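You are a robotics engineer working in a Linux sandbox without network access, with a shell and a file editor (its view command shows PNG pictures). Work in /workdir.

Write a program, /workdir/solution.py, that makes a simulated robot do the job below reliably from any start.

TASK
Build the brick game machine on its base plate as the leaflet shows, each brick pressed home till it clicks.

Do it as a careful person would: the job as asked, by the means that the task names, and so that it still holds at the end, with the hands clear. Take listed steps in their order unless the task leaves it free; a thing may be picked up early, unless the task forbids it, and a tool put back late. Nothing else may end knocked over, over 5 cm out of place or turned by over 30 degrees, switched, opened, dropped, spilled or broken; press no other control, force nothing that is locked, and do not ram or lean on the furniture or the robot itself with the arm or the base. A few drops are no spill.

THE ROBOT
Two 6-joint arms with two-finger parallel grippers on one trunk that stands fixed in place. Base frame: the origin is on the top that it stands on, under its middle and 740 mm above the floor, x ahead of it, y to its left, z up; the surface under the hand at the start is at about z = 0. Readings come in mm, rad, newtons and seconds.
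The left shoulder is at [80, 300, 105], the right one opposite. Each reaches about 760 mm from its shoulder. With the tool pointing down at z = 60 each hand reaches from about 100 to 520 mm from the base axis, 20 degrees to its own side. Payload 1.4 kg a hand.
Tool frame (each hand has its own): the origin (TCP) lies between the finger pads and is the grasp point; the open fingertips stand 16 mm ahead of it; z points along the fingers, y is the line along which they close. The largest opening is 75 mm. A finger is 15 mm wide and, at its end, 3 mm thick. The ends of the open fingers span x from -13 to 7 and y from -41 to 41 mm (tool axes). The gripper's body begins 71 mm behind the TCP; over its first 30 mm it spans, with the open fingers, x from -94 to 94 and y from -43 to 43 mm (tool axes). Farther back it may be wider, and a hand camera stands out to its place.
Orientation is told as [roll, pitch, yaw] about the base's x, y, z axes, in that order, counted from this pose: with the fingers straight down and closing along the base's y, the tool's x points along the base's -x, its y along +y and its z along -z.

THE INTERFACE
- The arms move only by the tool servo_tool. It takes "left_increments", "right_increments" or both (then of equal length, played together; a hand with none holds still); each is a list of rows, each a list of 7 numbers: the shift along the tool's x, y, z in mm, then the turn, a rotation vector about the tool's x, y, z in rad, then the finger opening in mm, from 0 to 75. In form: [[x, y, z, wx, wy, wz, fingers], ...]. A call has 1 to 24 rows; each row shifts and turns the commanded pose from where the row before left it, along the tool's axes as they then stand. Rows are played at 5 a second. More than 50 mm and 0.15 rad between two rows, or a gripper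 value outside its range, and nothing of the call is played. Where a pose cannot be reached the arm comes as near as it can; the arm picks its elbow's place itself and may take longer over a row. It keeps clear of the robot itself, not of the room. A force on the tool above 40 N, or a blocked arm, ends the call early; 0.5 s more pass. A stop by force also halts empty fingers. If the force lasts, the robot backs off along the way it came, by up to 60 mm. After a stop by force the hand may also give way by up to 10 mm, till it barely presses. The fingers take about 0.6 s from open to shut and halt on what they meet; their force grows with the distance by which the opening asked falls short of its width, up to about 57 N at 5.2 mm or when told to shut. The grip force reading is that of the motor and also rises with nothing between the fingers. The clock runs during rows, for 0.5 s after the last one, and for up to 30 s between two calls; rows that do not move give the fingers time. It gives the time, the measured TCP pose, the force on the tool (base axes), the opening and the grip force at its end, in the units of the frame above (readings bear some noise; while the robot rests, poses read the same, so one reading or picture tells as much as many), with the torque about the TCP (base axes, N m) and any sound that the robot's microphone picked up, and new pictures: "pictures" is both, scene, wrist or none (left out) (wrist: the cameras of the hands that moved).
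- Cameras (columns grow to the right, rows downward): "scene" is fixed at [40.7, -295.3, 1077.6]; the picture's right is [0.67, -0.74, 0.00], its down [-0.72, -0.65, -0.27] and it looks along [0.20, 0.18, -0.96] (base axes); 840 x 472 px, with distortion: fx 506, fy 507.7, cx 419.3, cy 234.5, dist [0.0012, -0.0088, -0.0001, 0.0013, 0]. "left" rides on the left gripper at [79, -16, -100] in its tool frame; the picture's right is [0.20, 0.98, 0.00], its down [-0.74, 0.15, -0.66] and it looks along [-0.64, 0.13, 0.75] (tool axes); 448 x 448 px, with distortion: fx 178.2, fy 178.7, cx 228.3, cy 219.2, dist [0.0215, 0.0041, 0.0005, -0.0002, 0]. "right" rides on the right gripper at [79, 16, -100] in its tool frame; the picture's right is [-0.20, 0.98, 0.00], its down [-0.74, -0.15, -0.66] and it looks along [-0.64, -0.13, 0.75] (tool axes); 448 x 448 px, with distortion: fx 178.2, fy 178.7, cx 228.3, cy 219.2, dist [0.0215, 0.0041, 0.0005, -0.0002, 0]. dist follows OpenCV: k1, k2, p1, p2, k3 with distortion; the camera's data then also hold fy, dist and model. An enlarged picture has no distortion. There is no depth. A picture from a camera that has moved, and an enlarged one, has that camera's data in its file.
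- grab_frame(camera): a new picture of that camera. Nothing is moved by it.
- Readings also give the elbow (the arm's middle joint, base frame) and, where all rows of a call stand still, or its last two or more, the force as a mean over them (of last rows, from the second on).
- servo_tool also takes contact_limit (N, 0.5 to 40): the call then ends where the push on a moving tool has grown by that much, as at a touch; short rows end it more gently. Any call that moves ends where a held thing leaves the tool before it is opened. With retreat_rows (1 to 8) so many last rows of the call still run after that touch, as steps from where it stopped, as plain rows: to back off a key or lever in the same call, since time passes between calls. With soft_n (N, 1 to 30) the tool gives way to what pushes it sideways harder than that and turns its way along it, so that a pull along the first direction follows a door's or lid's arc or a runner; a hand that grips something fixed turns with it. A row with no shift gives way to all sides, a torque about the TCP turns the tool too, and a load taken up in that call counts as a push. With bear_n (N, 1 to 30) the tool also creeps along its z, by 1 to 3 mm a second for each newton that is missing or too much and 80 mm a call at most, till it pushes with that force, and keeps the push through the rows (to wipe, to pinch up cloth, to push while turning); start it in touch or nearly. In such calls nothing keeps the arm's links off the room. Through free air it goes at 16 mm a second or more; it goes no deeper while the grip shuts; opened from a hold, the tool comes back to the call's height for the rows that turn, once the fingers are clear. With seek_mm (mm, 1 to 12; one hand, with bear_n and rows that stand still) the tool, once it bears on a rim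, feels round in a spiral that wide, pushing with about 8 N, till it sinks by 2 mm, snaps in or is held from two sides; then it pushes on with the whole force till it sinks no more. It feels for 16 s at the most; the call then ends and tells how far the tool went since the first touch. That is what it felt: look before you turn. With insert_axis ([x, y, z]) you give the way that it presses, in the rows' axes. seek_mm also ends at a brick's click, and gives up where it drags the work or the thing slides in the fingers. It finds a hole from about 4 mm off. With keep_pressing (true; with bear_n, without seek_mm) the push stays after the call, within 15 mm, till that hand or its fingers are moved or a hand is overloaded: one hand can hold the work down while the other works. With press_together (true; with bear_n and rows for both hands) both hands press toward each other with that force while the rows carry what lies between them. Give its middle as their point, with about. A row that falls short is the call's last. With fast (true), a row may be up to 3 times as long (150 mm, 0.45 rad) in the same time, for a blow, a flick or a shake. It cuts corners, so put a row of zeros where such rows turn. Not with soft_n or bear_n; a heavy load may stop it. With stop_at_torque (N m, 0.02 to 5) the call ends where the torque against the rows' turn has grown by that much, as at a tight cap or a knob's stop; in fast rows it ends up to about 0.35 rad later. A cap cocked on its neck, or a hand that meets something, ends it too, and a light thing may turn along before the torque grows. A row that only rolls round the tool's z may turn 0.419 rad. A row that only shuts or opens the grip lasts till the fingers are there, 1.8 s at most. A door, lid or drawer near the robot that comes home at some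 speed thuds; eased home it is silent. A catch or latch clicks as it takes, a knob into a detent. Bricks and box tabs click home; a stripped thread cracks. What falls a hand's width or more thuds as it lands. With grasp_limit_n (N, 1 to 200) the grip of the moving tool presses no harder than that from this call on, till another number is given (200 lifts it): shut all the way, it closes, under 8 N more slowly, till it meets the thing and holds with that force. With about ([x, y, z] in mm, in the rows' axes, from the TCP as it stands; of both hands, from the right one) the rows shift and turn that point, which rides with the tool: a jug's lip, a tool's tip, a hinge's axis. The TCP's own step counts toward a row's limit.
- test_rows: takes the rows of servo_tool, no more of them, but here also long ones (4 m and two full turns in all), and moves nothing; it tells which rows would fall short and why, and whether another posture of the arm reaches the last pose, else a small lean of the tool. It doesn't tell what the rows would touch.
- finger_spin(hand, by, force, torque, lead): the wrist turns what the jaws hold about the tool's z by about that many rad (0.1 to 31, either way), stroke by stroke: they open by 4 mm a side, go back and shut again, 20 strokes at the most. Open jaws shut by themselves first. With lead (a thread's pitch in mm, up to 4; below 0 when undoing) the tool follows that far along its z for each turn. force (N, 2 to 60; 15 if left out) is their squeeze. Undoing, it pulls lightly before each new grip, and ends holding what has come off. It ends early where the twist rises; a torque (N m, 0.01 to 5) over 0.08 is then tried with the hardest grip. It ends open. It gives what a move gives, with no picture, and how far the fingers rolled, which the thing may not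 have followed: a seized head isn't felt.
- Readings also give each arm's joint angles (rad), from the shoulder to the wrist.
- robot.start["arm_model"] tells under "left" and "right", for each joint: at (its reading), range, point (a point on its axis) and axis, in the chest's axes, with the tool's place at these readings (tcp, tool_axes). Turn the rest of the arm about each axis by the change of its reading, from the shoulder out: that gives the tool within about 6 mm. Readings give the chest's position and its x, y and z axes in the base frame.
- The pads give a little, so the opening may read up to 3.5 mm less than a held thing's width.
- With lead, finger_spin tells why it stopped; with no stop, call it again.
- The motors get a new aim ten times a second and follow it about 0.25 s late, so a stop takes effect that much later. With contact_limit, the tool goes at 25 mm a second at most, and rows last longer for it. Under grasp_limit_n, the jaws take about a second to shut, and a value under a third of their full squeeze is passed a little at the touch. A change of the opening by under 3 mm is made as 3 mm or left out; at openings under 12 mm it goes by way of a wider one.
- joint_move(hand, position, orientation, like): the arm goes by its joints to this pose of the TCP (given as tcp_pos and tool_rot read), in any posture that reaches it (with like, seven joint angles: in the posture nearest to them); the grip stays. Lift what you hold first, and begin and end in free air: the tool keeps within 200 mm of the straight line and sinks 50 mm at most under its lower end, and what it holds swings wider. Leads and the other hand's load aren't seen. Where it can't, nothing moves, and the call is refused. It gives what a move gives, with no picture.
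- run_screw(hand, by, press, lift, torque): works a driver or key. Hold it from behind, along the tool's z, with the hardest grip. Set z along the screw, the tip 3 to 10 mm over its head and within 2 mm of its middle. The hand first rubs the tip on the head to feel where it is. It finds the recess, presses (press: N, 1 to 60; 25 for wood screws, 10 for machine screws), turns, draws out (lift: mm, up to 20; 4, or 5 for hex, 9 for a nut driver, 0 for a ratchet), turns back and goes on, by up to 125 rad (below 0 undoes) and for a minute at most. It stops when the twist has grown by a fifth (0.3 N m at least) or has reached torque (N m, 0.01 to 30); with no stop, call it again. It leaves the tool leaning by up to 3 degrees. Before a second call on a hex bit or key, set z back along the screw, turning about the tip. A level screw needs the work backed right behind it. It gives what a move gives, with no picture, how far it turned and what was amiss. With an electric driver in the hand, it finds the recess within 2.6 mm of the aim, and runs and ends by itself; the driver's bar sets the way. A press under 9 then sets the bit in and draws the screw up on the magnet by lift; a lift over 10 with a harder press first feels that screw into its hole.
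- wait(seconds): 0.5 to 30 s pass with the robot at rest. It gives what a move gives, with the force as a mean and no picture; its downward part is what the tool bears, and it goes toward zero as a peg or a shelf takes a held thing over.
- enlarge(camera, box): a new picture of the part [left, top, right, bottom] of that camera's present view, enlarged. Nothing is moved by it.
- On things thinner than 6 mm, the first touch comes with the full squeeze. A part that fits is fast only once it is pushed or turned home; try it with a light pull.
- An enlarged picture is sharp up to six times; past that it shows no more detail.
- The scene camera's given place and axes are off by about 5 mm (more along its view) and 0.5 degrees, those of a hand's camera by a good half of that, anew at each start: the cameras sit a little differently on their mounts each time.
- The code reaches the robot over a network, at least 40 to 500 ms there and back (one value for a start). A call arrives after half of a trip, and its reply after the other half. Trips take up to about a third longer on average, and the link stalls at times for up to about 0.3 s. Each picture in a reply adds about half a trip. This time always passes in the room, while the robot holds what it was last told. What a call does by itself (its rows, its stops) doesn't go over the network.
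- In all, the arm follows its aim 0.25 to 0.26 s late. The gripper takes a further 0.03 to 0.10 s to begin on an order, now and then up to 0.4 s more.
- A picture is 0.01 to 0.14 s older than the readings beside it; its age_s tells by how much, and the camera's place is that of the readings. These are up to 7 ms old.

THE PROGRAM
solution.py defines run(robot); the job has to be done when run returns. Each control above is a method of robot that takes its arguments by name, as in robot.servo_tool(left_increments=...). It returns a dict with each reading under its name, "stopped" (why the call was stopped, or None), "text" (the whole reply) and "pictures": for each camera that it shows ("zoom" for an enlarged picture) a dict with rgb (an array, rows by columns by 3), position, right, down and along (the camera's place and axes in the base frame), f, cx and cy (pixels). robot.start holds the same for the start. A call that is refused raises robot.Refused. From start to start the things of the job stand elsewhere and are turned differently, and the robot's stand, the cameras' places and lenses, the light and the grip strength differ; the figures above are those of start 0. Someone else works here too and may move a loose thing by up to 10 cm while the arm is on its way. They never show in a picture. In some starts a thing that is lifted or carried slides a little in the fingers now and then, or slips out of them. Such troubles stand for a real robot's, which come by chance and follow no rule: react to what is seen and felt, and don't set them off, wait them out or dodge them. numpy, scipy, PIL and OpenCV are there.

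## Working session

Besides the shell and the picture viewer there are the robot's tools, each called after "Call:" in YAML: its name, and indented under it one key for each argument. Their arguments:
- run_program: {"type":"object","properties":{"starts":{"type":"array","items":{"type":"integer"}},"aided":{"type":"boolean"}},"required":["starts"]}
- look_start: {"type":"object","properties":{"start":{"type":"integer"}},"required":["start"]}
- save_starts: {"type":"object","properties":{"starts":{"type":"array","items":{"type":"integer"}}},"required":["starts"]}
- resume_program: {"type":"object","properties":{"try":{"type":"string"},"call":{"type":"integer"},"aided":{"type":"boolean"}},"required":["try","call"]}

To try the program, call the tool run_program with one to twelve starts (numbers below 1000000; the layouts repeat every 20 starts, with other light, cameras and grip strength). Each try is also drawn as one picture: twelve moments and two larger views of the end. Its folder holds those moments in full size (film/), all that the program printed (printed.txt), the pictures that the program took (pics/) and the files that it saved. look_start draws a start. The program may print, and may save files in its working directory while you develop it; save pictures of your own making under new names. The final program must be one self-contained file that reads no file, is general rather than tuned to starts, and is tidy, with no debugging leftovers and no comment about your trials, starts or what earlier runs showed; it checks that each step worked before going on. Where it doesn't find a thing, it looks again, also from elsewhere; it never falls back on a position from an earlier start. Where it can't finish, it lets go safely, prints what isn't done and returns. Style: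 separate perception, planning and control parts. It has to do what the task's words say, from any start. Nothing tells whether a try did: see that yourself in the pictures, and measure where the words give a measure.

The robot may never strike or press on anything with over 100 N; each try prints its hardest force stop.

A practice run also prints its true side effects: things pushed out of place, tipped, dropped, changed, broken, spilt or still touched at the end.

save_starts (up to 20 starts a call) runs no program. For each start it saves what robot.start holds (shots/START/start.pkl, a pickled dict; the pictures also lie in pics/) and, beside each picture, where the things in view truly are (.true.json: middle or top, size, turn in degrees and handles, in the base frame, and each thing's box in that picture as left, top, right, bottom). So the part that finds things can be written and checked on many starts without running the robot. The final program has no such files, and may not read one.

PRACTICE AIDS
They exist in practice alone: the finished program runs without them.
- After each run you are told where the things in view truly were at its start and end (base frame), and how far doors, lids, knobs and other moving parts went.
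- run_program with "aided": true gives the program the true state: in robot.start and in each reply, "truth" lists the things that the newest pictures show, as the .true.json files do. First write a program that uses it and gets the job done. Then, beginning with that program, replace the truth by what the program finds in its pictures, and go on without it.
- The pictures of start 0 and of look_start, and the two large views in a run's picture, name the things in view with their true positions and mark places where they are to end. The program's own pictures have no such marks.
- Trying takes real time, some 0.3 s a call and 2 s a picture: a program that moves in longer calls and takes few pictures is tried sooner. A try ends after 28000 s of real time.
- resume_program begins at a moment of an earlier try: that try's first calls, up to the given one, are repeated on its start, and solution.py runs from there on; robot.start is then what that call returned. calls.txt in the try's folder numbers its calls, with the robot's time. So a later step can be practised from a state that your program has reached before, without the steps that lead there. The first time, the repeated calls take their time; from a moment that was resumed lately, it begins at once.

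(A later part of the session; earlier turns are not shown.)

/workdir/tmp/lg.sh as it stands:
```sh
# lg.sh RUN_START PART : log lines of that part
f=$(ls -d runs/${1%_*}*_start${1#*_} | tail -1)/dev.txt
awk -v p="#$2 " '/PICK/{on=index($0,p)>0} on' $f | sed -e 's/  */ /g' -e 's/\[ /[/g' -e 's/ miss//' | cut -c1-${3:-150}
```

```bash
cd /workdir && sh tmp/lg.sh 041_504 14; sh tmp/lg.sh 041_504 15
```

```text
[1618 c1190 v300] PICK #14 teal 2x4 brick [382. -335. 21.] y91 t1 s0.90 right own 115 cost 2.8 facing 3 pitch -0.30 studs False skew 0.00 None
[1623 c1192 v301] found ['teal 2x4 brick [385. -335. 20.] y91 t1 s0.93']
[1630 c1199 v303] grasp err [0.47 0.08 0.2 0.07 -0.15 -0.24] pulses 1 s0.74
[1635 c1203 v304] held 62.7 0.73 [0.01 -0.32 0.36 -0.07 -0.07 -0.24]
[1638 c1205 v305] appro 24.0 [2.25 -5.9 28.93 -0.96 -0.66 0.32] 0.70 0.67 F [-5.8 -1.3 -3.4] W [423.8 -203. 91.2] [-0.6 -0.1] d0.0
[1643 c1210 v306] land 0 [-0.2 1.68 8.19 -0.09 -0.08 0.23] 0.69 0.59 F [-1.3 -1. 0.2] W [423.1 -202.7 91.8] [-0.8 -0.3] d-0.2
[1644 c1212 v307] land 0 [-0.16 1.08 4.78 -0.15 -0.12 -0.12] 0.70 0.60 F [0.9 -0.2 0.5] W [423.1 -202.9 91.8] [-0.6 -0.2] d-0.1
[1646 c1214 v308] land 0 [-0.11 0.98 5.09 -0.25 -0.11 -0.12] 0.69 0.60 F [2.9 0.3 0.8] W [422.9 -203. 91.2] [-0.6 -0.3] d-0.1
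[1648 c1216 v309] land 0 [-0.07 0.97 5.84 -0.38 -0.14 -0.19] 0.71 0.60 F [4.1 0.5 2. ] W [423. -202.9 91.1] [-0.6 -0.3] d-0.1
[1649 c1218 v310] land 0 [-0.07 -0.78 7.83 -1.12 -0.12 -0.15] 0.69 0.60 F [2.5 0.6 1.9] W [422.9 -202.9 90.8] [-0.6 -0.4] d-0.1
[1651 c1220 v311] land 0 [-0.09 0.07 6.9 -0.84 -0.17 -0.17] 0.68 0.58 F [5. 0.5 2.7] W [424. -202.6 91.4] [-0.6 -0.1] d-0.1
[1655 c1224 v312] land 0 [-0.09 1.7 3.66 -0.25 -0.13 -0.22] 0.70 0.60 F [-0.2 -1.7 3.6] W [423.9 -202.1 91.8] [-0.5 -0.1] d-0.0
[1660 c1228 v313] land 0 [-0.01 1.7 9.08 -1.23 -0.12 -0.1 ] 0.68 0.60 F [4.3 0.9 0.9] W [423.8 -202.5 91.2] [-0.6 -0.1] d-0.0
[1662 c1230 v314] land 0 [0.08 -1.57 9.62 -1.86 -0.21 -0.24] 0.69 0.60 F [3.1 0.2 2.4] W [423.3 -203.3 91.5] [-0.6 -0.3] d-0.1
[1663 c1232 v315] land 0 [-0.09 -0.69 8.74 -1.64 -0.1 -0.11] 0.68 0.58 F [0.4 -0.1 0.7] W [424.2 -201.9 91.8] [-0.6 -0.1] d0.0
[1665 c1234 v316] land 0 [-0.16 -0.25 3.27 -0.7 -0.16 -0. ] 0.71 0.60 F [-2.3 -1.7 0.9] W [424.4 -201.8 91.7] [-0.6 -0.1] d-0.0
[1668 c1236 v317] push 3.5 [-0.18 -0.25 3.17 -0.67 -0.16 -0.01] 0.70 0.61 F [-0.8 -0.5 4.2] W [424.4 -201.8 91.7] [-0.6 -0.1] d-0.0
[1670 c1238 v318] push 17.0 [-0.21 -0.27 2.53 -0.67 -0.07 -0.06] 0.69 0.60 F [0.4 -0.8 19.3] W [424.1 -202.3 91.5] [-0.5 -0.3] d0.1
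[1673 c1239 v318] HEARD click | ['push', 'press']
[1673 c1240 v319] push 22.0 [-0.26 -0.35 -0.42 0.21 -0.2 -0.16] 0.66 0.58 F [-1.5 -0.8 22.3] W [423.7 -202.6 90.8] [-0.4 -0.5] d0.0
[1675 c1242 v320] push 27.0 [-0.21 -0.3 -0.37 0.2 -0.17 -0.07] 0.65 0.59 F [-4. -1.9 26. ] W [422. -202.8 86.4] [-0.4 -1.4] d-0.0
[1683 c1248 v320] SEATED teal 2x4 brick
[1683 c1248 v320] PRINT Step 9: the teal 2x4 brick is on
[1683 c1248 v320] PICK #15 purple 1x4 brick [182. -539. 12.] y93 t1 s0.90 right own 81 cost 3.0 facing 3 pitch -0.30 studs False skew 0.00 None
[1687 c1250 v321] found ['purple 1x4 brick [182. -543. 12.] y92 t1 s0.92']
[1697 c1260 v323] grasp err [0.69 -0.48 -0.44 1.29 -0.03 0.22] pulses 4 s0.77
[1702 c1264 v324] held 62.9 0.76 [0.27 -0.85 -0.25 -0.22 -1.16 0.43]
[1706 c1266 v325] appro 0 [9.09 -3.21 24.42 1.05 -0.86 1.36] 0.68 0.71 F [-5.5 -1.7 -3.9] W [433.1 -203.4 110.2] [-0.6 0.1] d0.0
[1714 c1273 v326] land 0 [-1.32 1.55 6.17 0.15 -0.03 -0.32] 0.71 0.68 F [-1.2 -0.2 1.4] W [431.8 -201.4 110.3] [-0.6 -0.1] d-0.2
[1716 c1275 v327] land 0 [-0.5 -1.06 6.54 -0.28 0.2 -0.41] 0.69 0.67 F [3. 0.6 3.3] W [431.7 -202.4 110.3] [-0.7 -0.1] d-0.0
[1717 c1277 v328] land 0 [-0.47 -1.01 6.68 -0.23 0.15 -0.03] 0.70 0.67 F [0.2 -0.6 0.3] W [431.7 -202.5 109.7] [-0.6 -0.2] d0.0
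[1719 c1279 v329] land 0 [-0.04 0.92 8.35 -0.77 0.02 0.07] 0.69 0.67 F [2.8 0.6 3.4] W [431.8 -202.4 109.7] [-0.6 -0.2] d0.0
[1720 c1281 v330] land 0 [0.13 0.62 8.43 -0.9 -0.06 -0.17] 0.70 0.68 F [2.7 0. 2.5] W [431.8 -202.9 109.6] [-0.6 -0.2] d0.0
[1725 c1285 v331] land 0 [0.13 1.14 4.08 -0.18 -0.04 -0.31] 0.67 0.66 F [-3.8 -1.2 3.1] W [432.1 -203.2 110.3] [-0.5 -0.2] d-0.0
[1728 c1287 v332] push 3.5 [0.11 1.11 4.06 -0.12 -0. -0.37] 0.68 0.66 F [1.7 -1.2 5.4] W [432.2 -203.4 110.1] [-0.5 -0.2] d0.0
[1730 c1289 v333] push 9.0 [0.11 0.98 4.05 -0.36 0.11 -0.45] 0.66 0.68 F [-3.6 -0.4 7.3] W [431.9 -203.5 110.1] [-0.5 -0.3] d-0.0
[1733 c1291 v334] push 12.0 [0.1 1.02 4.05 -0.32 0.01 -0.31] 0.67 0.68 F [-2.4 -0.7 12.3] W [431.7 -203.6 110. ] [-0.4 -0.4] d-0.1
[1735 c1292 v334] HEARD pop | ['push', 'press']
[1735 c1293 v335] push 15.0 [0.11 1.03 4.07 -0.31 0.02 -0.33] 0.67 0.66 F [-4.4 -0.6 15.1] W [431.8 -203.7 109.9] [-0.4 -0.5] d-0.0
[1740 c1297 v336] caugh 0 [0.03 2.47 12.14 -0.98 0.07 -0.47] 0.67 0.65 F [5.7 2.2 0.8] W [431.6 -202.9 109.5] [-0.5 -0.2] d0.1
[1740 c1297 v336] PRINT Setback: a part of the model has come loose
[1760 c1312 v337] found ['purple 1x4 brick [148. -1. 12.] y0 t1 s0.89']
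[1777 c1322 v338] tip 4.0 F [-4.1 0.2 2.9] [-0.5 16.9 106. ]
[1780 c1323 v338] tip 9.0 F [-3.7 -0.7 10. ] [-0.3 16.3 104.9]
[1782 c1324 v338] tip 14.0 F [-2.9 -0.8 14.5] [1.1 14.7 101.7]
[1784 c1325 v338] tip 19.0 F [-4. -1.3 17.8] [0.8 13.5 98.1]
[1786 c1326 v338] tip 24.0 F [-3.7 -1.1 23.3] [1.4 11.7 95.9]
[1788 c1327 v338] tip 29.0 F [-4.1 0.7 27.3] [2.3 11.1 95.5]
[1790 c1328 v338] tip 34.0 F [-4.6 -0.3 31.5] [2.1 10.5 95.4]
[1795 c1332 v338] FINGERTIP teal 2x4 brick [0. 16. 106.] False
[1806 c1341 v339] tip 4.0 F [-5.1 -0.2 2.8] [-16.5 16. 103.6]
[1808 c1342 v339] tip 9.0 F [-2.3 -0.8 8.6] [-15.3 16.2 103. ]
[1811 c1343 v339] tip 14.0 F [-0.5 0. 14.2] [-14.1 15.5 102.2]
[1813 c1344 v339] tip 19.0 F [-2.1 0. 17.9] [-14.3 14.7 98.6]
[1815 c1345 v339] tip 24.0 F [-4.3 -0.1 23. ] [-14. 12.4 96.1]
[1817 c1346 v339] tip 29.0 F [-4.8 0.6 28. ] [-13.1 11.9 95.8]
[1819 c1347 v339] tip 34.0 F [-6.6 -0.4 32. ] [-12.8 11.8 95.9]
[1824 c1351 v339] FINGERTIP teal 2x4 brick [-16. 16. 106.] False
[1836 c1360 v340] tip 4.0 F [-0.6 0.1 4.4] [17.2 16.1 104.3]
[1838 c1361 v340] tip 9.0 F [-4.2 -0.3 8.1] [18.1 15.6 103.5]
[1840 c1362 v340] tip 14.0 F [-1.5 1.3 14. ] [18.8 15.2 102.8]
[1842 c1363 v340] tip 19.0 F [-2. 0.8 18.2] [18.9 14.4 99.2]
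[1844 c1364 v340] tip 24.0 F [-5. 1.4 22.8] [18.5 12.2 96.8]
[1846 c1365 v340] tip 29.0 F [-3.1 0.5 28.1] [18.7 11.8 96.2]
[1848 c1366 v340] tip 34.0 F [-6.1 0.8 32.8] [18.7 11.4 96.2]
[1853 c1370 v340] FINGERTIP teal 2x4 brick [16. 16. 106.] False
[1872 c1381 v341] tip 4.0 F [-3.4 -0.4 4.2] [1.2 -23.7 75.2]
[1874 c1382 v341] tip 9.0 F [-0.7 -0.1 9.9] [1. -23.5 75.4]
[1876 c1383 v341] tip 14.0 F [-2.6 -0.2 14.2] [0.9 -23.5 75. ]
[1878 c1384 v341] tip 19.0 F [-2.5 0.4 19.6] [1.2 -23.5 75.1]
[1880 c1385 v341] tip 24.0 F [-1.1 -0.4 24.8] [0.9 -23.7 72.8]
[1886 c1390 v341] FINGERTIP black 2x4 plate [-0. -24. 74.] False
[1900 c1401 v342] tip 4.0 F [-1.6 -0.1 3.8] [-16.1 -23.8 75.5]
[1902 c1402 v342] tip 9.0 F [-0.3 -0.6 10. ] [-16.1 -23.9 75.5]
[1904 c1403 v342] tip 14.0 F [-3.7 -0.7 14. ] [-15.7 -23.8 75.5]
[1906 c1404 v342] tip 19.0 F [-0.8 -0.1 19.4] [-16.3 -23.9 75.5]
[1908 c1405 v342] tip 24.0 F [-1.3 -0.5 22.9] [-16.7 -24.2 73.2]
[1914 c1410 v342] FINGERTIP black 2x4 plate [-16. -24. 74.] False
[1928 c1421 v343] tip 4.0 F [-4.7 -1.7 3.4] [16.8 -24.5 75.6]
[1931 c1422 v343] tip 9.0 F [-3.4 -1.4 8.7] [17.2 -24.5 75.2]
[1933 c1423 v343] tip 14.0 F [-3.2 -0.9 13.3] [16.6 -24.5 75.3]
[1935 c1424 v343] tip 19.0 F [-3. -0.6 19.7] [16.6 -24.4 75.2]
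[1937 c1425 v343] tip 24.0 F [-1. -0.8 23.6] [17.1 -24.5 72.9]
[1942 c1429 v343] FINGERTIP black 2x4 plate [16. -24. 74.] False
[1942 c1429 v343] inspect_model
[1952 c1434 v344] PICK #15 purple 1x4 brick [148. -1. 12.] y0 t1 s0.89 right own 44 cost 2.7 facing 1 pitch -0.30 studs False skew 0.00 None
[1959 c1437 v345] found ['purple 1x4 brick [147. -1. 13.] y0 t1 s0.92']
[1967 c1445 v347] grasp err [0.7 -0.97 0.75 0.32 0.18 -0.13] pulses 2 s0.74
[1971 c1449 v348] held 62.7 0.74 [-0.05 0.57 0.94 0.32 0.33 0.03]
[1975 c1451 v349] appro 24.0 [-0.2 3.95 29.06 -0.26 -0.31 0.59] 0.66 0.70 F [-6.1 -0.8 -4.9] W [434.5 -201.1 110.3] [-0.7 -0. ] d0.0
[1982 c1457 v350] land 0 [0.71 -0.29 6.96 -1.44 0.09 -0.3 ] 0.74 0.68 F [-3. -0.2 1.3] W [434.4 -202.8 110.2] [-0.5 -0.1] d-0.1
[1984 c1459 v351] land 0 [0.6 -2.56 13.33 1.34 0.12 0.03] 0.72 0.68 F [0.1 -0.3 1.5] W [434.4 -202. 109.6] [-0.6 -0.2] d0.0
[1985 c1461 v352] land 0 [-0.16 0.79 8.66 1.05 0.27 0.05] 0.72 0.66 F [-2.1 -0.1 -0.8] W [434.5 -202.5 110.1] [-0.6 -0.2] d-0.0
[1987 c1463 v353] land 0 [-0.07 -0.83 8.44 0.75 0.26 0.07] 0.72 0.68 F [-1.3 -0.2 -0.6] W [435.5 -202.2 110.6] [-0.5 0.1] d-0.0
[1988 c1465 v354] land 0 [-0.06 -0.61 8.46 0.78 0.25 0.02] 0.72 0.67 F [0. 0.2 -1.8] W [434.5 -202.4 110.5] [-0.6 -0.1] d-0.0
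[1991 c1468 v355] land 0 [0.06 -0.04 3.21 -0.11 0.22 -0.24] 0.66 0.66 F [-5. -0.7 1. ] W [434.3 -202.5 110.4] [-0.5 -0.2] d-0.1
[1994 c1470 v356] push 3.5 [0.07 -0.04 3.22 -0.09 0.24 -0.18] 0.68 0.66 F [-1.8 0.1 3.1] W [434.4 -202.6 110.3] [-0.5 -0.2] d-0.1
[1997 c1472 v357] push 9.0 [0.08 -0.09 2.9 -0.3 0.31 -0.19] 0.67 0.67 F [-3.4 -0.3 9.1] W [433.7 -202.3 109.9] [-0.4 -0.4] d-0.0
[1999 c1474 v358] push 12.0 [0.06 -0.09 2.53 -0.33 0.19 -0.26] 0.66 0.66 F [-0.1 -0.6 12.9] W [433.8 -202.3 110. ] [-0.4 -0.4] d0.0
[2002 c1475 v358] HEARD click | ['push', 'press']
[2002 c1476 v359] push 15.0 [0.08 -0.03 0.06 -0.72 0.21 -0.18] 0.67 0.67 F [-2.4 -1.2 14.5] W [433.8 -202.4 109.7] [-0.4 -0.5] d-0.1
[2004 c1478 v360] push 18.0 [0.05 -0.03 0.08 -0.67 0.21 -0.2 ] 0.66 0.67 F [-6.8 -0.1 17.7] W [434. -202.6 109.6] [-0.4 -0.6] d-0.1
[2011 c1483 v360] SEATED purple 1x4 brick
[2011 c1483 v360] PRINT Step 10: the purple 1x4 brick is on
```

```bash
cd /workdir && sh tmp/lg.sh 041_519 13 | head -90
```

```text
[1369 c998 v277] PICK #13 red round brick [115. 184. 14.] y3 t1 s0.86 left own 16 cost 6.0 facing 14 pitch 0.00 studs False skew 0.00 None
[1372 c1000 v278] found ['red round brick [111. 186. 16.] y-8 t1 s0.78']
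[1379 c1007 v280] grasp err [-0.44 0.36 -0.28 -0.04 -0.3 0.2 ] pulses 1 s0.57
[1383 c1011 v281] held 14.3 0.58 [0.26 -0.43 -2.32 1.27 2.65 0.03]
[1386 c1013 v282] appro 4.0 [0.1 -0.43 29.12 1.79 -0.11 0.24] 0.55 0.72 F [-6.6 6.3 -5.3] W [337. 42.6 79. ] [0.7 -0.6] d0.0
[1394 c1019 v283] land 0 [-1.07 0.05 3.83 -0. 1.62 -0. ] 0.56 0.63 F [-3. 3.6 0. ] W [337.2 43.1 79.6] [0.7 -0.7] d0.1
[1395 c1021 v284] land 0 [-0.9 0.09 4.72 0.01 -0.08 -0.04] 0.56 0.60 F [3.5 -2.8 1.7] W [336.9 41.9 79.7] [0.9 -0.5] d0.2
[1397 c1023 v285] land 0 [0.02 -0.42 6.21 -0.35 -0.36 -1.54] 0.56 0.61 F [3.4 -2.9 0.3] W [336.6 41.9 79.8] [0.6 -0.5] d-0.1
[1400 c1026 v286] land 0 [0.01 -0.41 5.05 -0.25 -0.17 -1.52] 0.56 0.61 F [-1.4 1.7 1.3] W [336. 41.5 80. ] [0.6 -0.4] d0.2
[1403 c1028 v287] push 3.5 [-0.27 -0.56 3.5 -0.5 0.46 -1.53] 0.57 0.61 F [-3.4 3.8 2. ] W [335.7 41.3 79.6] [0.6 -0.5] d0.2
[1406 c1030 v288] push 5.0 [-0.21 -0.47 3.49 -0.34 0.36 -1.53] 0.54 0.62 F [-0.8 1.5 4.7] W [335.7 41.2 79.3] [0.6 -0.5] d0.1
[1411 c1034 v288] offset [0.3 0.15] after [-0.53 -0.23]
[1412 c1037 v289] land 0 [-0.17 -0.19 7.7 -0.34 -0.84 -1.55] 0.57 0.62 F [4.7 -4. 0.5] W [336.5 41.9 80.3] [0.7 -0.4] d0.2
[1414 c1039 v290] land 0 [0.06 0.02 7.7 -0.28 -0.94 -2.1 ] 0.52 0.62 F [-1.7 1.2 -1.3] W [336.6 42. 79.6] [0.6 -0.5] d-0.1
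[1416 c1041 v291] land 0 [-0.07 0.14 3.03 -0.41 0.18 -2.19] 0.53 0.61 F [-3.4 2.5 -0.8] W [336.4 41.9 80. ] [0.6 -0.5] d0.3
[1419 c1043 v292] push 3.5 [-0.21 0.06 2.6 -0.57 0.49 -2.19] 0.56 0.61 F [-3.9 5.1 1.4] W [336.1 41.9 79.4] [0.7 -0.6] d0.4
[1421 c1045 v293] push 5.0 [0.31 -0.79 0.61 -2.99 -0.8 -2.13] 0.50 0.61 F [-2.8 3.8 2.8] W [335.9 41.3 79.6] [0.6 -0.5] d1.7
[1424 c1047 v294] push 6.5 [0.41 -0.52 0.24 -2.09 -0.9 -2.18] 0.48 0.60 F [-2. 3.2 5.4] W [335.4 41.3 79. ] [0.7 -0.6] d1.2
[1427 c1049 v295] push 8.0 [0.37 -0.69 0.26 -2.59 -0.81 -2.15] 0.48 0.60 F [-4.2 4.2 7.1] W [335.6 41.5 78.5] [0.7 -0.7] d1.6
[1435 c1055 v295] SEATED red round brick
[1447 c1064 v296] tip 3.0 F [-2.8 2.8 2.1] [-23.3 -40.1 94.3]
[1449 c1065 v296] tip 4.5 F [-5.4 4. 2.6] [-22.9 -40.1 93.9]
[1451 c1066 v296] tip 6.0 F [-5.2 4.3 4.7] [-22.5 -40.4 93.7]
[1454 c1067 v296] tip 7.5 F [-4.9 3.3 6.8] [-22.3 -40.5 93.6]
[1456 c1068 v296] tip 9.0 F [-4.4 4.7 7.4] [-22.3 -40.6 93.1]
[1463 c1074 v296] FINGERTIP red round brick [-24. -40. 94.] False
[1473 c1082 v297] tip 4.0 F [-7.2 7.1 2. ] [0. -24.3 73.9]
[1476 c1083 v297] tip 9.0 F [-5.7 5.7 6.8] [0.4 -24.5 73.2]
[1478 c1084 v297] tip 14.0 F [-5.2 5.2 12.6] [0.6 -24.7 72.9]
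[1480 c1085 v297] tip 19.0 F [-4.2 3.5 18.3] [0.8 -24.9 72. ]
[1482 c1086 v297] tip 24.0 F [-2.2 1.9 24.3] [0.2 -26. 70. ]
[1489 c1092 v297] FINGERTIP black 2x4 plate [-0. -24. 74.] False
[1489 c1092 v297] PRINT Step 8: the red round brick is on
[1499 c1099 v298] tip 4.0 F [-5.9 6. 1.3] [1.5 -23.9 73.8]
[1501 c1100 v298] tip 9.0 F [-5.4 5.3 7.6] [1.5 -23.9 72.9]
[1503 c1101 v298] tip 14.0 F [-4.2 4.9 12.8] [1.5 -24.1 72.1]
[1505 c1102 v298] tip 19.0 F [-2. 3.8 19.3] [1.9 -24.2 71.8]
[1507 c1103 v298] tip 24.0 F [-5.5 5.5 23.1] [1.5 -24.7 67.9]
[1514 c1109 v298] FINGERTIP black 2x4 plate [-0. -24. 74.] False
[1526 c1118 v299] tip 4.0 F [-7.2 7.8 2. ] [-15.5 -24.4 73.9]
[1528 c1119 v299] tip 9.0 F [-5.8 6. 7. ] [-15.5 -24.4 73.1]
[1530 c1120 v299] tip 14.0 F [-3.9 4.3 13.6] [-14.9 -25.1 72.3]
[1533 c1121 v299] tip 19.0 F [-2.5 2.4 19.4] [-14.7 -25.2 71.7]
[1535 c1122 v299] tip 24.0 F [-3.1 2.4 22.9] [-15. -25.4 69.2]
[1542 c1128 v299] FINGERTIP black 2x4 plate [-16. -24. 74.] False
[1554 c1137 v300] tip 4.0 F [-5. 5.2 3. ] [17.2 -24.5 74. ]
[1556 c1138 v300] tip 9.0 F [-2.1 1.7 8.5] [17.3 -24.9 73.1]
[1558 c1139 v300] tip 14.0 F [-0.8 1.7 14.4] [17.5 -25. 72.4]
[1560 c1140 v300] tip 19.0 F [-4.4 6.7 18.1] [17.5 -25.5 71.7]
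[1562 c1141 v300] tip 24.0 F [-2.6 3. 23.3] [17.9 -26.1 70. ]
[1567 c1145 v300] FINGERTIP black 2x4 plate [16. -24. 74.] False
[1581 c1155 v301] tip 3.0 F [-5.8 6.1 1.4] [-22.8 -39.6 94.2]
[1583 c1156 v301] tip 4.5 F [-6.1 5.5 3.1] [-22.8 -39.8 93.6]
[1585 c1157 v301] tip 6.0 F [-4.1 4. 4.3] [-22.9 -39.7 93.6]
[1587 c1158 v301] tip 7.5 F [-5.4 5.3 5.7] [-22.8 -39.7 93.4]
[1589 c1159 v301] tip 9.0 F [-5.2 5.3 7.6] [-23.4 -39.5 92.9]
[1595 c1164 v301] FINGERTIP red round brick [-24. -40. 94.] False
[1611 c1176 v302] tip 3.0 F [-3.5 4.6 2. ] [8.5 -40.4 81.4]
[1613 c1177 v302] tip 4.5 F [-2.3 2. 3.9] [8.5 -40.3 81.3]
[1615 c1178 v302] tip 6.0 F [-3.1 3.2 6.3] [8.5 -40.7 80.9]
[1617 c1179 v302] tip 7.5 F [-3.6 4.2 6.9] [8.6 -40.7 80.6]
[1619 c1180 v302] tip 9.0 F [-1.8 3.2 8.9] [9. -40.9 80.5]
[1626 c1186 v302] FINGERTIP white 1x2 plate [8. -40. 81.] False
[1640 c1196 v303] tip 3.0 F [-3.1 4.6 2.4] [25.7 -40.6 81.3]
[1642 c1197 v303] tip 4.5 F [-2. 3.1 5.2] [26.2 -40.8 81.2]
[1644 c1198 v303] tip 6.0 F [-3.1 4. 5.1] [26.2 -41.2 80.6]
[1646 c1199 v303] tip 7.5 F [-2.1 4. 8.1] [26.3 -40.8 80.6]
[1648 c1200 v303] tip 9.0 F [-2.9 4.3 8.7] [26.5 -40.9 80.4]
[1654 c1205 v303] FINGERTIP white 1x2 plate [24. -40. 81.] False
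[1665 c1212 v304] tip 4.0 F [-2.8 2.4 3.1] [0.5 7.5 85.7]
[1667 c1213 v304] tip 9.0 F [-6.8 6.4 5.9] [0.7 7.3 85.3]
[1669 c1214 v304] tip 14.0 F [-6.5 5. 10.8] [0.4 7.1 84.6]
[1671 c1215 v304] tip 19.0 F [-5.9 5.7 17.4] [0.6 6.9 83.7]
[1673 c1216 v304] tip 24.0 F [-1.2 1.9 24.7] [-0. 5.7 81.5]
[1675 c1217 v304] tip 29.0 F [-5.8 5.8 25.5] [0.2 5.2 77. ]
[1677 c1218 v304] tip 34.0 F [0.3 1.6 33.4] [0.1 5.1 75.9]
[1684 c1223 v304] FINGERTIP teal sloped brick [0. 8. 87.] False
[1693 c1230 v305] tip 4.0 F [-4.9 5. 2.6] [-15.7 7.6 85.5]
[1696 c1231 v305] tip 9.0 F [-4.4 3.6 7.7] [-16. 7.5 84.7]
[1698 c1232 v305] tip 14.0 F [-3.2 2.9 13.3] [-16.2 7.7 84.1]
[1700 c1233 v305] tip 19.0 F [-4.3 5.2 17.4] [-16. 7.3 83.3]
[1702 c1234 v305] tip 24.0 F [-1.7 3. 22.7] [-16.5 6.3 80.2]
[1704 c1235 v305] tip 29.0 F [0.7 1.8 27.6] [-16.9 5.6 76.6]
[1706 c1236 v305] tip 34.0 F [-3.3 4. 32.2] [-17. 5.8 76. ]
[1712 c1240 v305] FINGERTIP teal sloped brick [-16. 8. 87.] False
[1723 c1249 v306] tip 4.0 F [-6.8 6.8 0.9] [17.1 7.5 85.4]
[1725 c1250 v306] tip 9.0 F [-4. 4.1 7.4] [16.9 7.1 84.6]
[1728 c1251 v306] tip 14.0 F [0.1 0.9 15. ] [16.7 7.1 84.2]
[1730 c1252 v306] tip 19.0 F [-0.9 1. 20.1] [16.1 6.9 83.1]
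[1732 c1253 v306] tip 24.0 F [-5. 5. 21.9] [16.1 6.7 79.2]
```

```bash
cd /workdir && sh tmp/lg.sh 041_514 10 | grep -v ' tip [0-9]\.\| tip 1\| tip 2' | tail -32; sh tmp/lg.sh 041_514 14 | tail -22; sh tmp/lg.sh 041_514 15 | tail -12
```

```text
[1006 c659 v199] PICK #10 teal sloped brick [311. 4. 22.] y61 t0 s0.94 right own 161 cost 3.4 facing 1 pitch -0.15 studs False skew 0.00 None
[1014 c662 v200] found ['teal sloped brick [311. 4. 22.] y61 t1 s0.94']
[1019 c667 v201] grasp err [0.08 -0.65 2.45 -0.71 -0.33 0.1 ] pulses 0 s0.78
[1025 c671 v202] held 62.5 0.72 [0.2 -0.19 2.29 -0.16 -0.66 0. ]
[1032 c674 v203] appro 19.0 [-4.09 -6.73 26.17 -2.72 0.8 1.77] 0.70 0.73 F [-5.8 -0.9 -3.4] W [380.9 -223.9 72.7] [0. -0.4] d0.0
[1042 c682 v204] land 0 [1.44 -3.07 4.78 1.58 -0.06 -0.7 ] 0.71 0.70 F [-7.7 -1.6 -1.6] W [379.9 -222.4 72.5] [0. -0.6] d-0.1
[1044 c684 v205] land 0 [0.98 0.49 4.48 0.86 0.47 0.27] 0.71 0.72 F [-3.8 -1.5 -3.5] W [382.5 -221.5 72.8] [-0. -0.3] d0.1
[1045 c686 v206] land 0 [-0.93 -0.27 8.62 0.79 1.49 0.2 ] 0.74 0.71 F [-4.1 -1.1 -2.1] W [382.5 -221.7 72. ] [0.1 -0.3] d-0.1
[1047 c688 v207] land 0 [-0.38 0.07 8.59 0.91 1.37 0.16] 0.73 0.70 F [-4.6 -1. -3. ] W [382.3 -221.1 72.2] [0. -0.5] d-0.1
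[1049 c690 v208] land 0 [-0.13 0.03 3.34 0.17 0.58 0.28] 0.71 0.71 F [-7.3 -3.3 -0.8] W [382.1 -220.8 71.9] [-0.1 -0.5] d0.1
[1052 c692 v209] push 3.5 [-0.09 0.05 3.33 0.04 0.43 0.3 ] 0.72 0.72 F [-6.1 0.3 3. ] W [382.2 -221.5 71.8] [-0.1 -0.5] d0.1
[1055 c694 v210] push 17.0 [-0.13 0.04 2.72 -0.83 0.17 0.44] 0.73 0.73 F [-3.2 -1.2 15.8] W [381.7 -221.6 70.5] [0.2 -0.6] d0.0
[1058 c696 v211] push 22.0 [-0.08 -0.12 0.53 -1.82 0.04 0.37] 0.73 0.72 F [-7.6 -3.2 18.6] W [381.8 -221.4 70. ] [0.3 -0.6] d-0.1
[1060 c698 v212] push 27.0 [-0.12 -0.06 0.58 -1.53 0.01 0.31] 0.73 0.73 F [-6.4 -1.7 25. ] W [381.5 -221.7 66.2] [0.5 -1.2] d-0.1
[1068 c703 v212] SEATED teal sloped brick
[1096 c718 v213] tip 34.0 F [-7.4 -2.8 31.8] [-0.8 5.8 78.1]
[1101 c722 v213] FINGERTIP teal sloped brick [0. 8. 87.] False
[1127 c737 v214] tip 34.0 F [-5.2 -1. 32.2] [-15.6 8.7 79. ]
[1132 c741 v214] FINGERTIP teal sloped brick [-16. 8. 87.] False
[1155 c754 v215] tip 34.0 F [-5.5 -2.3 31.1] [16.6 5.7 79. ]
[1161 c758 v215] FINGERTIP teal sloped brick [16. 8. 87.] False
[1161 c758 v215] PRINT Step 6: the teal sloped brick is on
[1186 c773 v216] tip 34.0 F [-5.9 -0.7 32. ] [0.2 6.1 78.5]
[1191 c777 v216] FINGERTIP teal sloped brick [0. 8. 87.] False
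[1216 c791 v217] tip 34.0 F [-5.5 -1.4 31.2] [-14.8 6.4 78.3]
[1221 c795 v217] FINGERTIP teal sloped brick [-16. 8. 87.] False
[1245 c809 v218] tip 34.0 F [-6. -2.4 31.9] [15.7 5.4 78.4]
[1250 c813 v218] FINGERTIP teal sloped brick [16. 8. 87.] False
[1278 c831 v219] FINGERTIP purple 1x4 brick [0. 24. 87.] False
[1304 c848 v220] FINGERTIP purple 1x4 brick [-16. 24. 87.] False
[1328 c863 v221] FINGERTIP purple 1x4 brick [16. 24. 87.] False
[1328 c863 v221] inspect_model
[1761 c1152 v286] found ['teal 2x4 brick [389. -312. 20.] y3 t1 s0.85']
[1766 c1157 v287] grasp err [-0.89 1.53 -2.12 -0.04 -0.32 -0.13] pulses 0 s0.72
[1772 c1161 v288] held 62.5 0.78 [-0.03 -0.45 -2.14 0.12 0.21 0.12]
[1777 c1163 v289] appro 24.0 [1.39 -0.74 26.19 -1.96 0.36 0.67] 0.70 0.66 F [-5.8 -1.6 -4.7] W [397.8 -225.9 91.7] [0.3 -0.1] d0.0
[1782 c1167 v290] land 0 [0.53 -0.06 6.86 -0.9 -0.59 -0.43] 0.68 0.59 F [-4. -1.7 -0.9] W [397.1 -227.4 91.9] [0.4 -0.3] d0.0
[1784 c1169 v291] land 0 [1.26 -1.42 7.16 0.55 0.39 -0.28] 0.69 0.56 F [-1. -0.5 -1.3] W [397.5 -228. 91.7] [0.5 -0.3] d-0.0
[1786 c1171 v292] land 0 [-0.83 1.65 7.65 1.21 0.73 -0.37] 0.69 0.56 F [-0.8 0.1 -1.4] W [397.6 -228.2 91.5] [0.5 -0.2] d0.0
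[1788 c1173 v293] land 0 [-0.72 1.43 7.66 1.22 0.77 0.32] 0.68 0.56 F [-0.6 -0.1 -0.3] W [398.7 -227.9 91.6] [0.4 -0.1] d0.0
[1790 c1175 v294] land 0 [-0.69 1.41 7.64 1.15 0.69 0.19] 0.70 0.56 F [0.4 0.5 -0.1] W [398.4 -227.5 91.5] [0.5 -0.1] d0.0
[1791 c1177 v295] land 0 [-0.5 1.05 7.58 1.13 0.63 0.08] 0.69 0.55 F [0.9 -1. 0.6] W [398.6 -227.2 91.7] [0.4 -0. ] d0.0
[1793 c1179 v296] land 0 [-0.64 1.01 7.69 1.18 0.64 0.1 ] 0.67 0.56 F [0.5 -0.4 0.5] W [398.6 -227.3 91.6] [0.4 -0. ] d0.0
[1795 c1181 v297] land 0 [-0.64 1. 7.66 1.12 0.61 0.08] 0.67 0.56 F [0.7 0.4 0.9] W [398.4 -227.4 91.6] [0.4 -0.1] d0.0
[1797 c1183 v298] land 0 [0.11 -0.09 7.41 0.78 0.5 0.07] 0.69 0.56 F [0.7 0. -0.3] W [398.5 -227.3 91.6] [0.4 -0.1] d0.0
[1799 c1184 v298] HEARD click | ['lower', 'swing']
[1799 c1185 v299] land 0 [0.13 0.37 3.07 -0.05 0.1 -0.07] 0.69 0.61 F [-2.4 -0.6 1. ] W [397.9 -228.1 92.1] [0.4 0.2] d0.1
[1802 c1187 v300] push 3.5 [0.12 0.33 2.98 -0.1 0.16 0.04] 0.67 0.62 F [-4.9 -1.3 2.6] W [397.9 -228.2 91.7] [0.4 0.1] d-0.0
[1804 c1189 v301] push 17.0 [0.19 0.37 2.17 -0.2 -0.1 -0.16] 0.67 0.62 F [-2.6 -0.6 15.4] W [396.9 -227.8 90.4] [0.5 -0.1] d0.1
[1807 c1191 v302] push 22.0 [0.18 0.26 -0.2 -0.42 -0.24 -0.13] 0.65 0.64 F [-2.5 -0.6 21.1] W [395.8 -227.6 89.1] [0.6 -0.6] d0.0
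[1810 c1193 v303] push 27.0 [0.2 0.27 -0.17 -0.38 -0.35 -0.24] 0.64 0.63 F [-3.2 -2.1 24.5] W [393.6 -227.6 83.5] [1.2 -1.5] d0.1
[1818 c1198 v303] SEATED teal 2x4 brick
[1818 c1198 v303] PRINT Step 9: the teal 2x4 brick is on
[1825 c1201 v303] allows True
[1883 c1238 v311] appro 0 [-1.34 -0.3 19.54 -0.97 -0.75 1.19] 0.71 0.74 F [-6.8 -1.4 -6. ] W [404.9 -230.4 110.6] [0. -0.6] d0.0
[1892 c1245 v312] land 0 [0.1 2.05 5.2 1. 0.86 -0.3 ] 0.71 0.66 F [-5.2 -0.9 -1.9] W [404.2 -228.9 110.8] [0.3 -0.7] d0.0
[1894 c1247 v313] land 0 [1.11 -1.81 5.56 0.23 0.73 -0.22] 0.72 0.66 F [0.5 0.3 -1.5] W [405.5 -229.5 110.7] [0.2 -0.6] d-0.1
[1896 c1249 v314] land 0 [0.3 -0.27 5.47 0.52 0.91 0.1 ] 0.74 0.67 F [-2.1 0.6 -1.7] W [404.4 -229.9 110.8] [0.3 -0.8] d0.0
[1899 c1252 v315] land 0 [0.17 -0.12 3.76 0.28 0.72 0.09] 0.73 0.67 F [-6.2 -1.8 -0.5] W [404.1 -230.1 110.7] [0.3 -0.7] d0.0
[1902 c1254 v316] push 3.5 [0.14 -0.09 3.59 0.3 0.7 0.04] 0.73 0.68 F [-3.9 0.2 2.5] W [404. -229.5 110.4] [0.3 -0.8] d0.0
[1905 c1256 v317] push 9.0 [0.09 -0.08 3.06 0.13 0.65 0.07] 0.72 0.67 F [-3.4 -1.1 6.6] W [403.8 -229.1 110. ] [0.2 -0.8] d0.0
[1907 c1257 v317] HEARD click, click | ['push', 'press']
[1907 c1258 v318] push 12.0 [0.08 -0.16 0.03 -0.51 0.03 0.12] 0.70 0.69 F [-4.8 -1.6 9.2] W [403.5 -229.3 109.6] [0.1 -1. ] d-0.2
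[1910 c1260 v319] push 15.0 [0.1 -0.18 0.03 -0.6 -0.02 0.1 ] 0.70 0.68 F [-2.4 -0.7 14.4] W [403.6 -229.1 109. ] [0.1 -1. ] d-0.3
[1917 c1265 v319] SEATED purple 1x4 brick
[1917 c1265 v319] PRINT Step 10: the purple 1x4 brick is on
```

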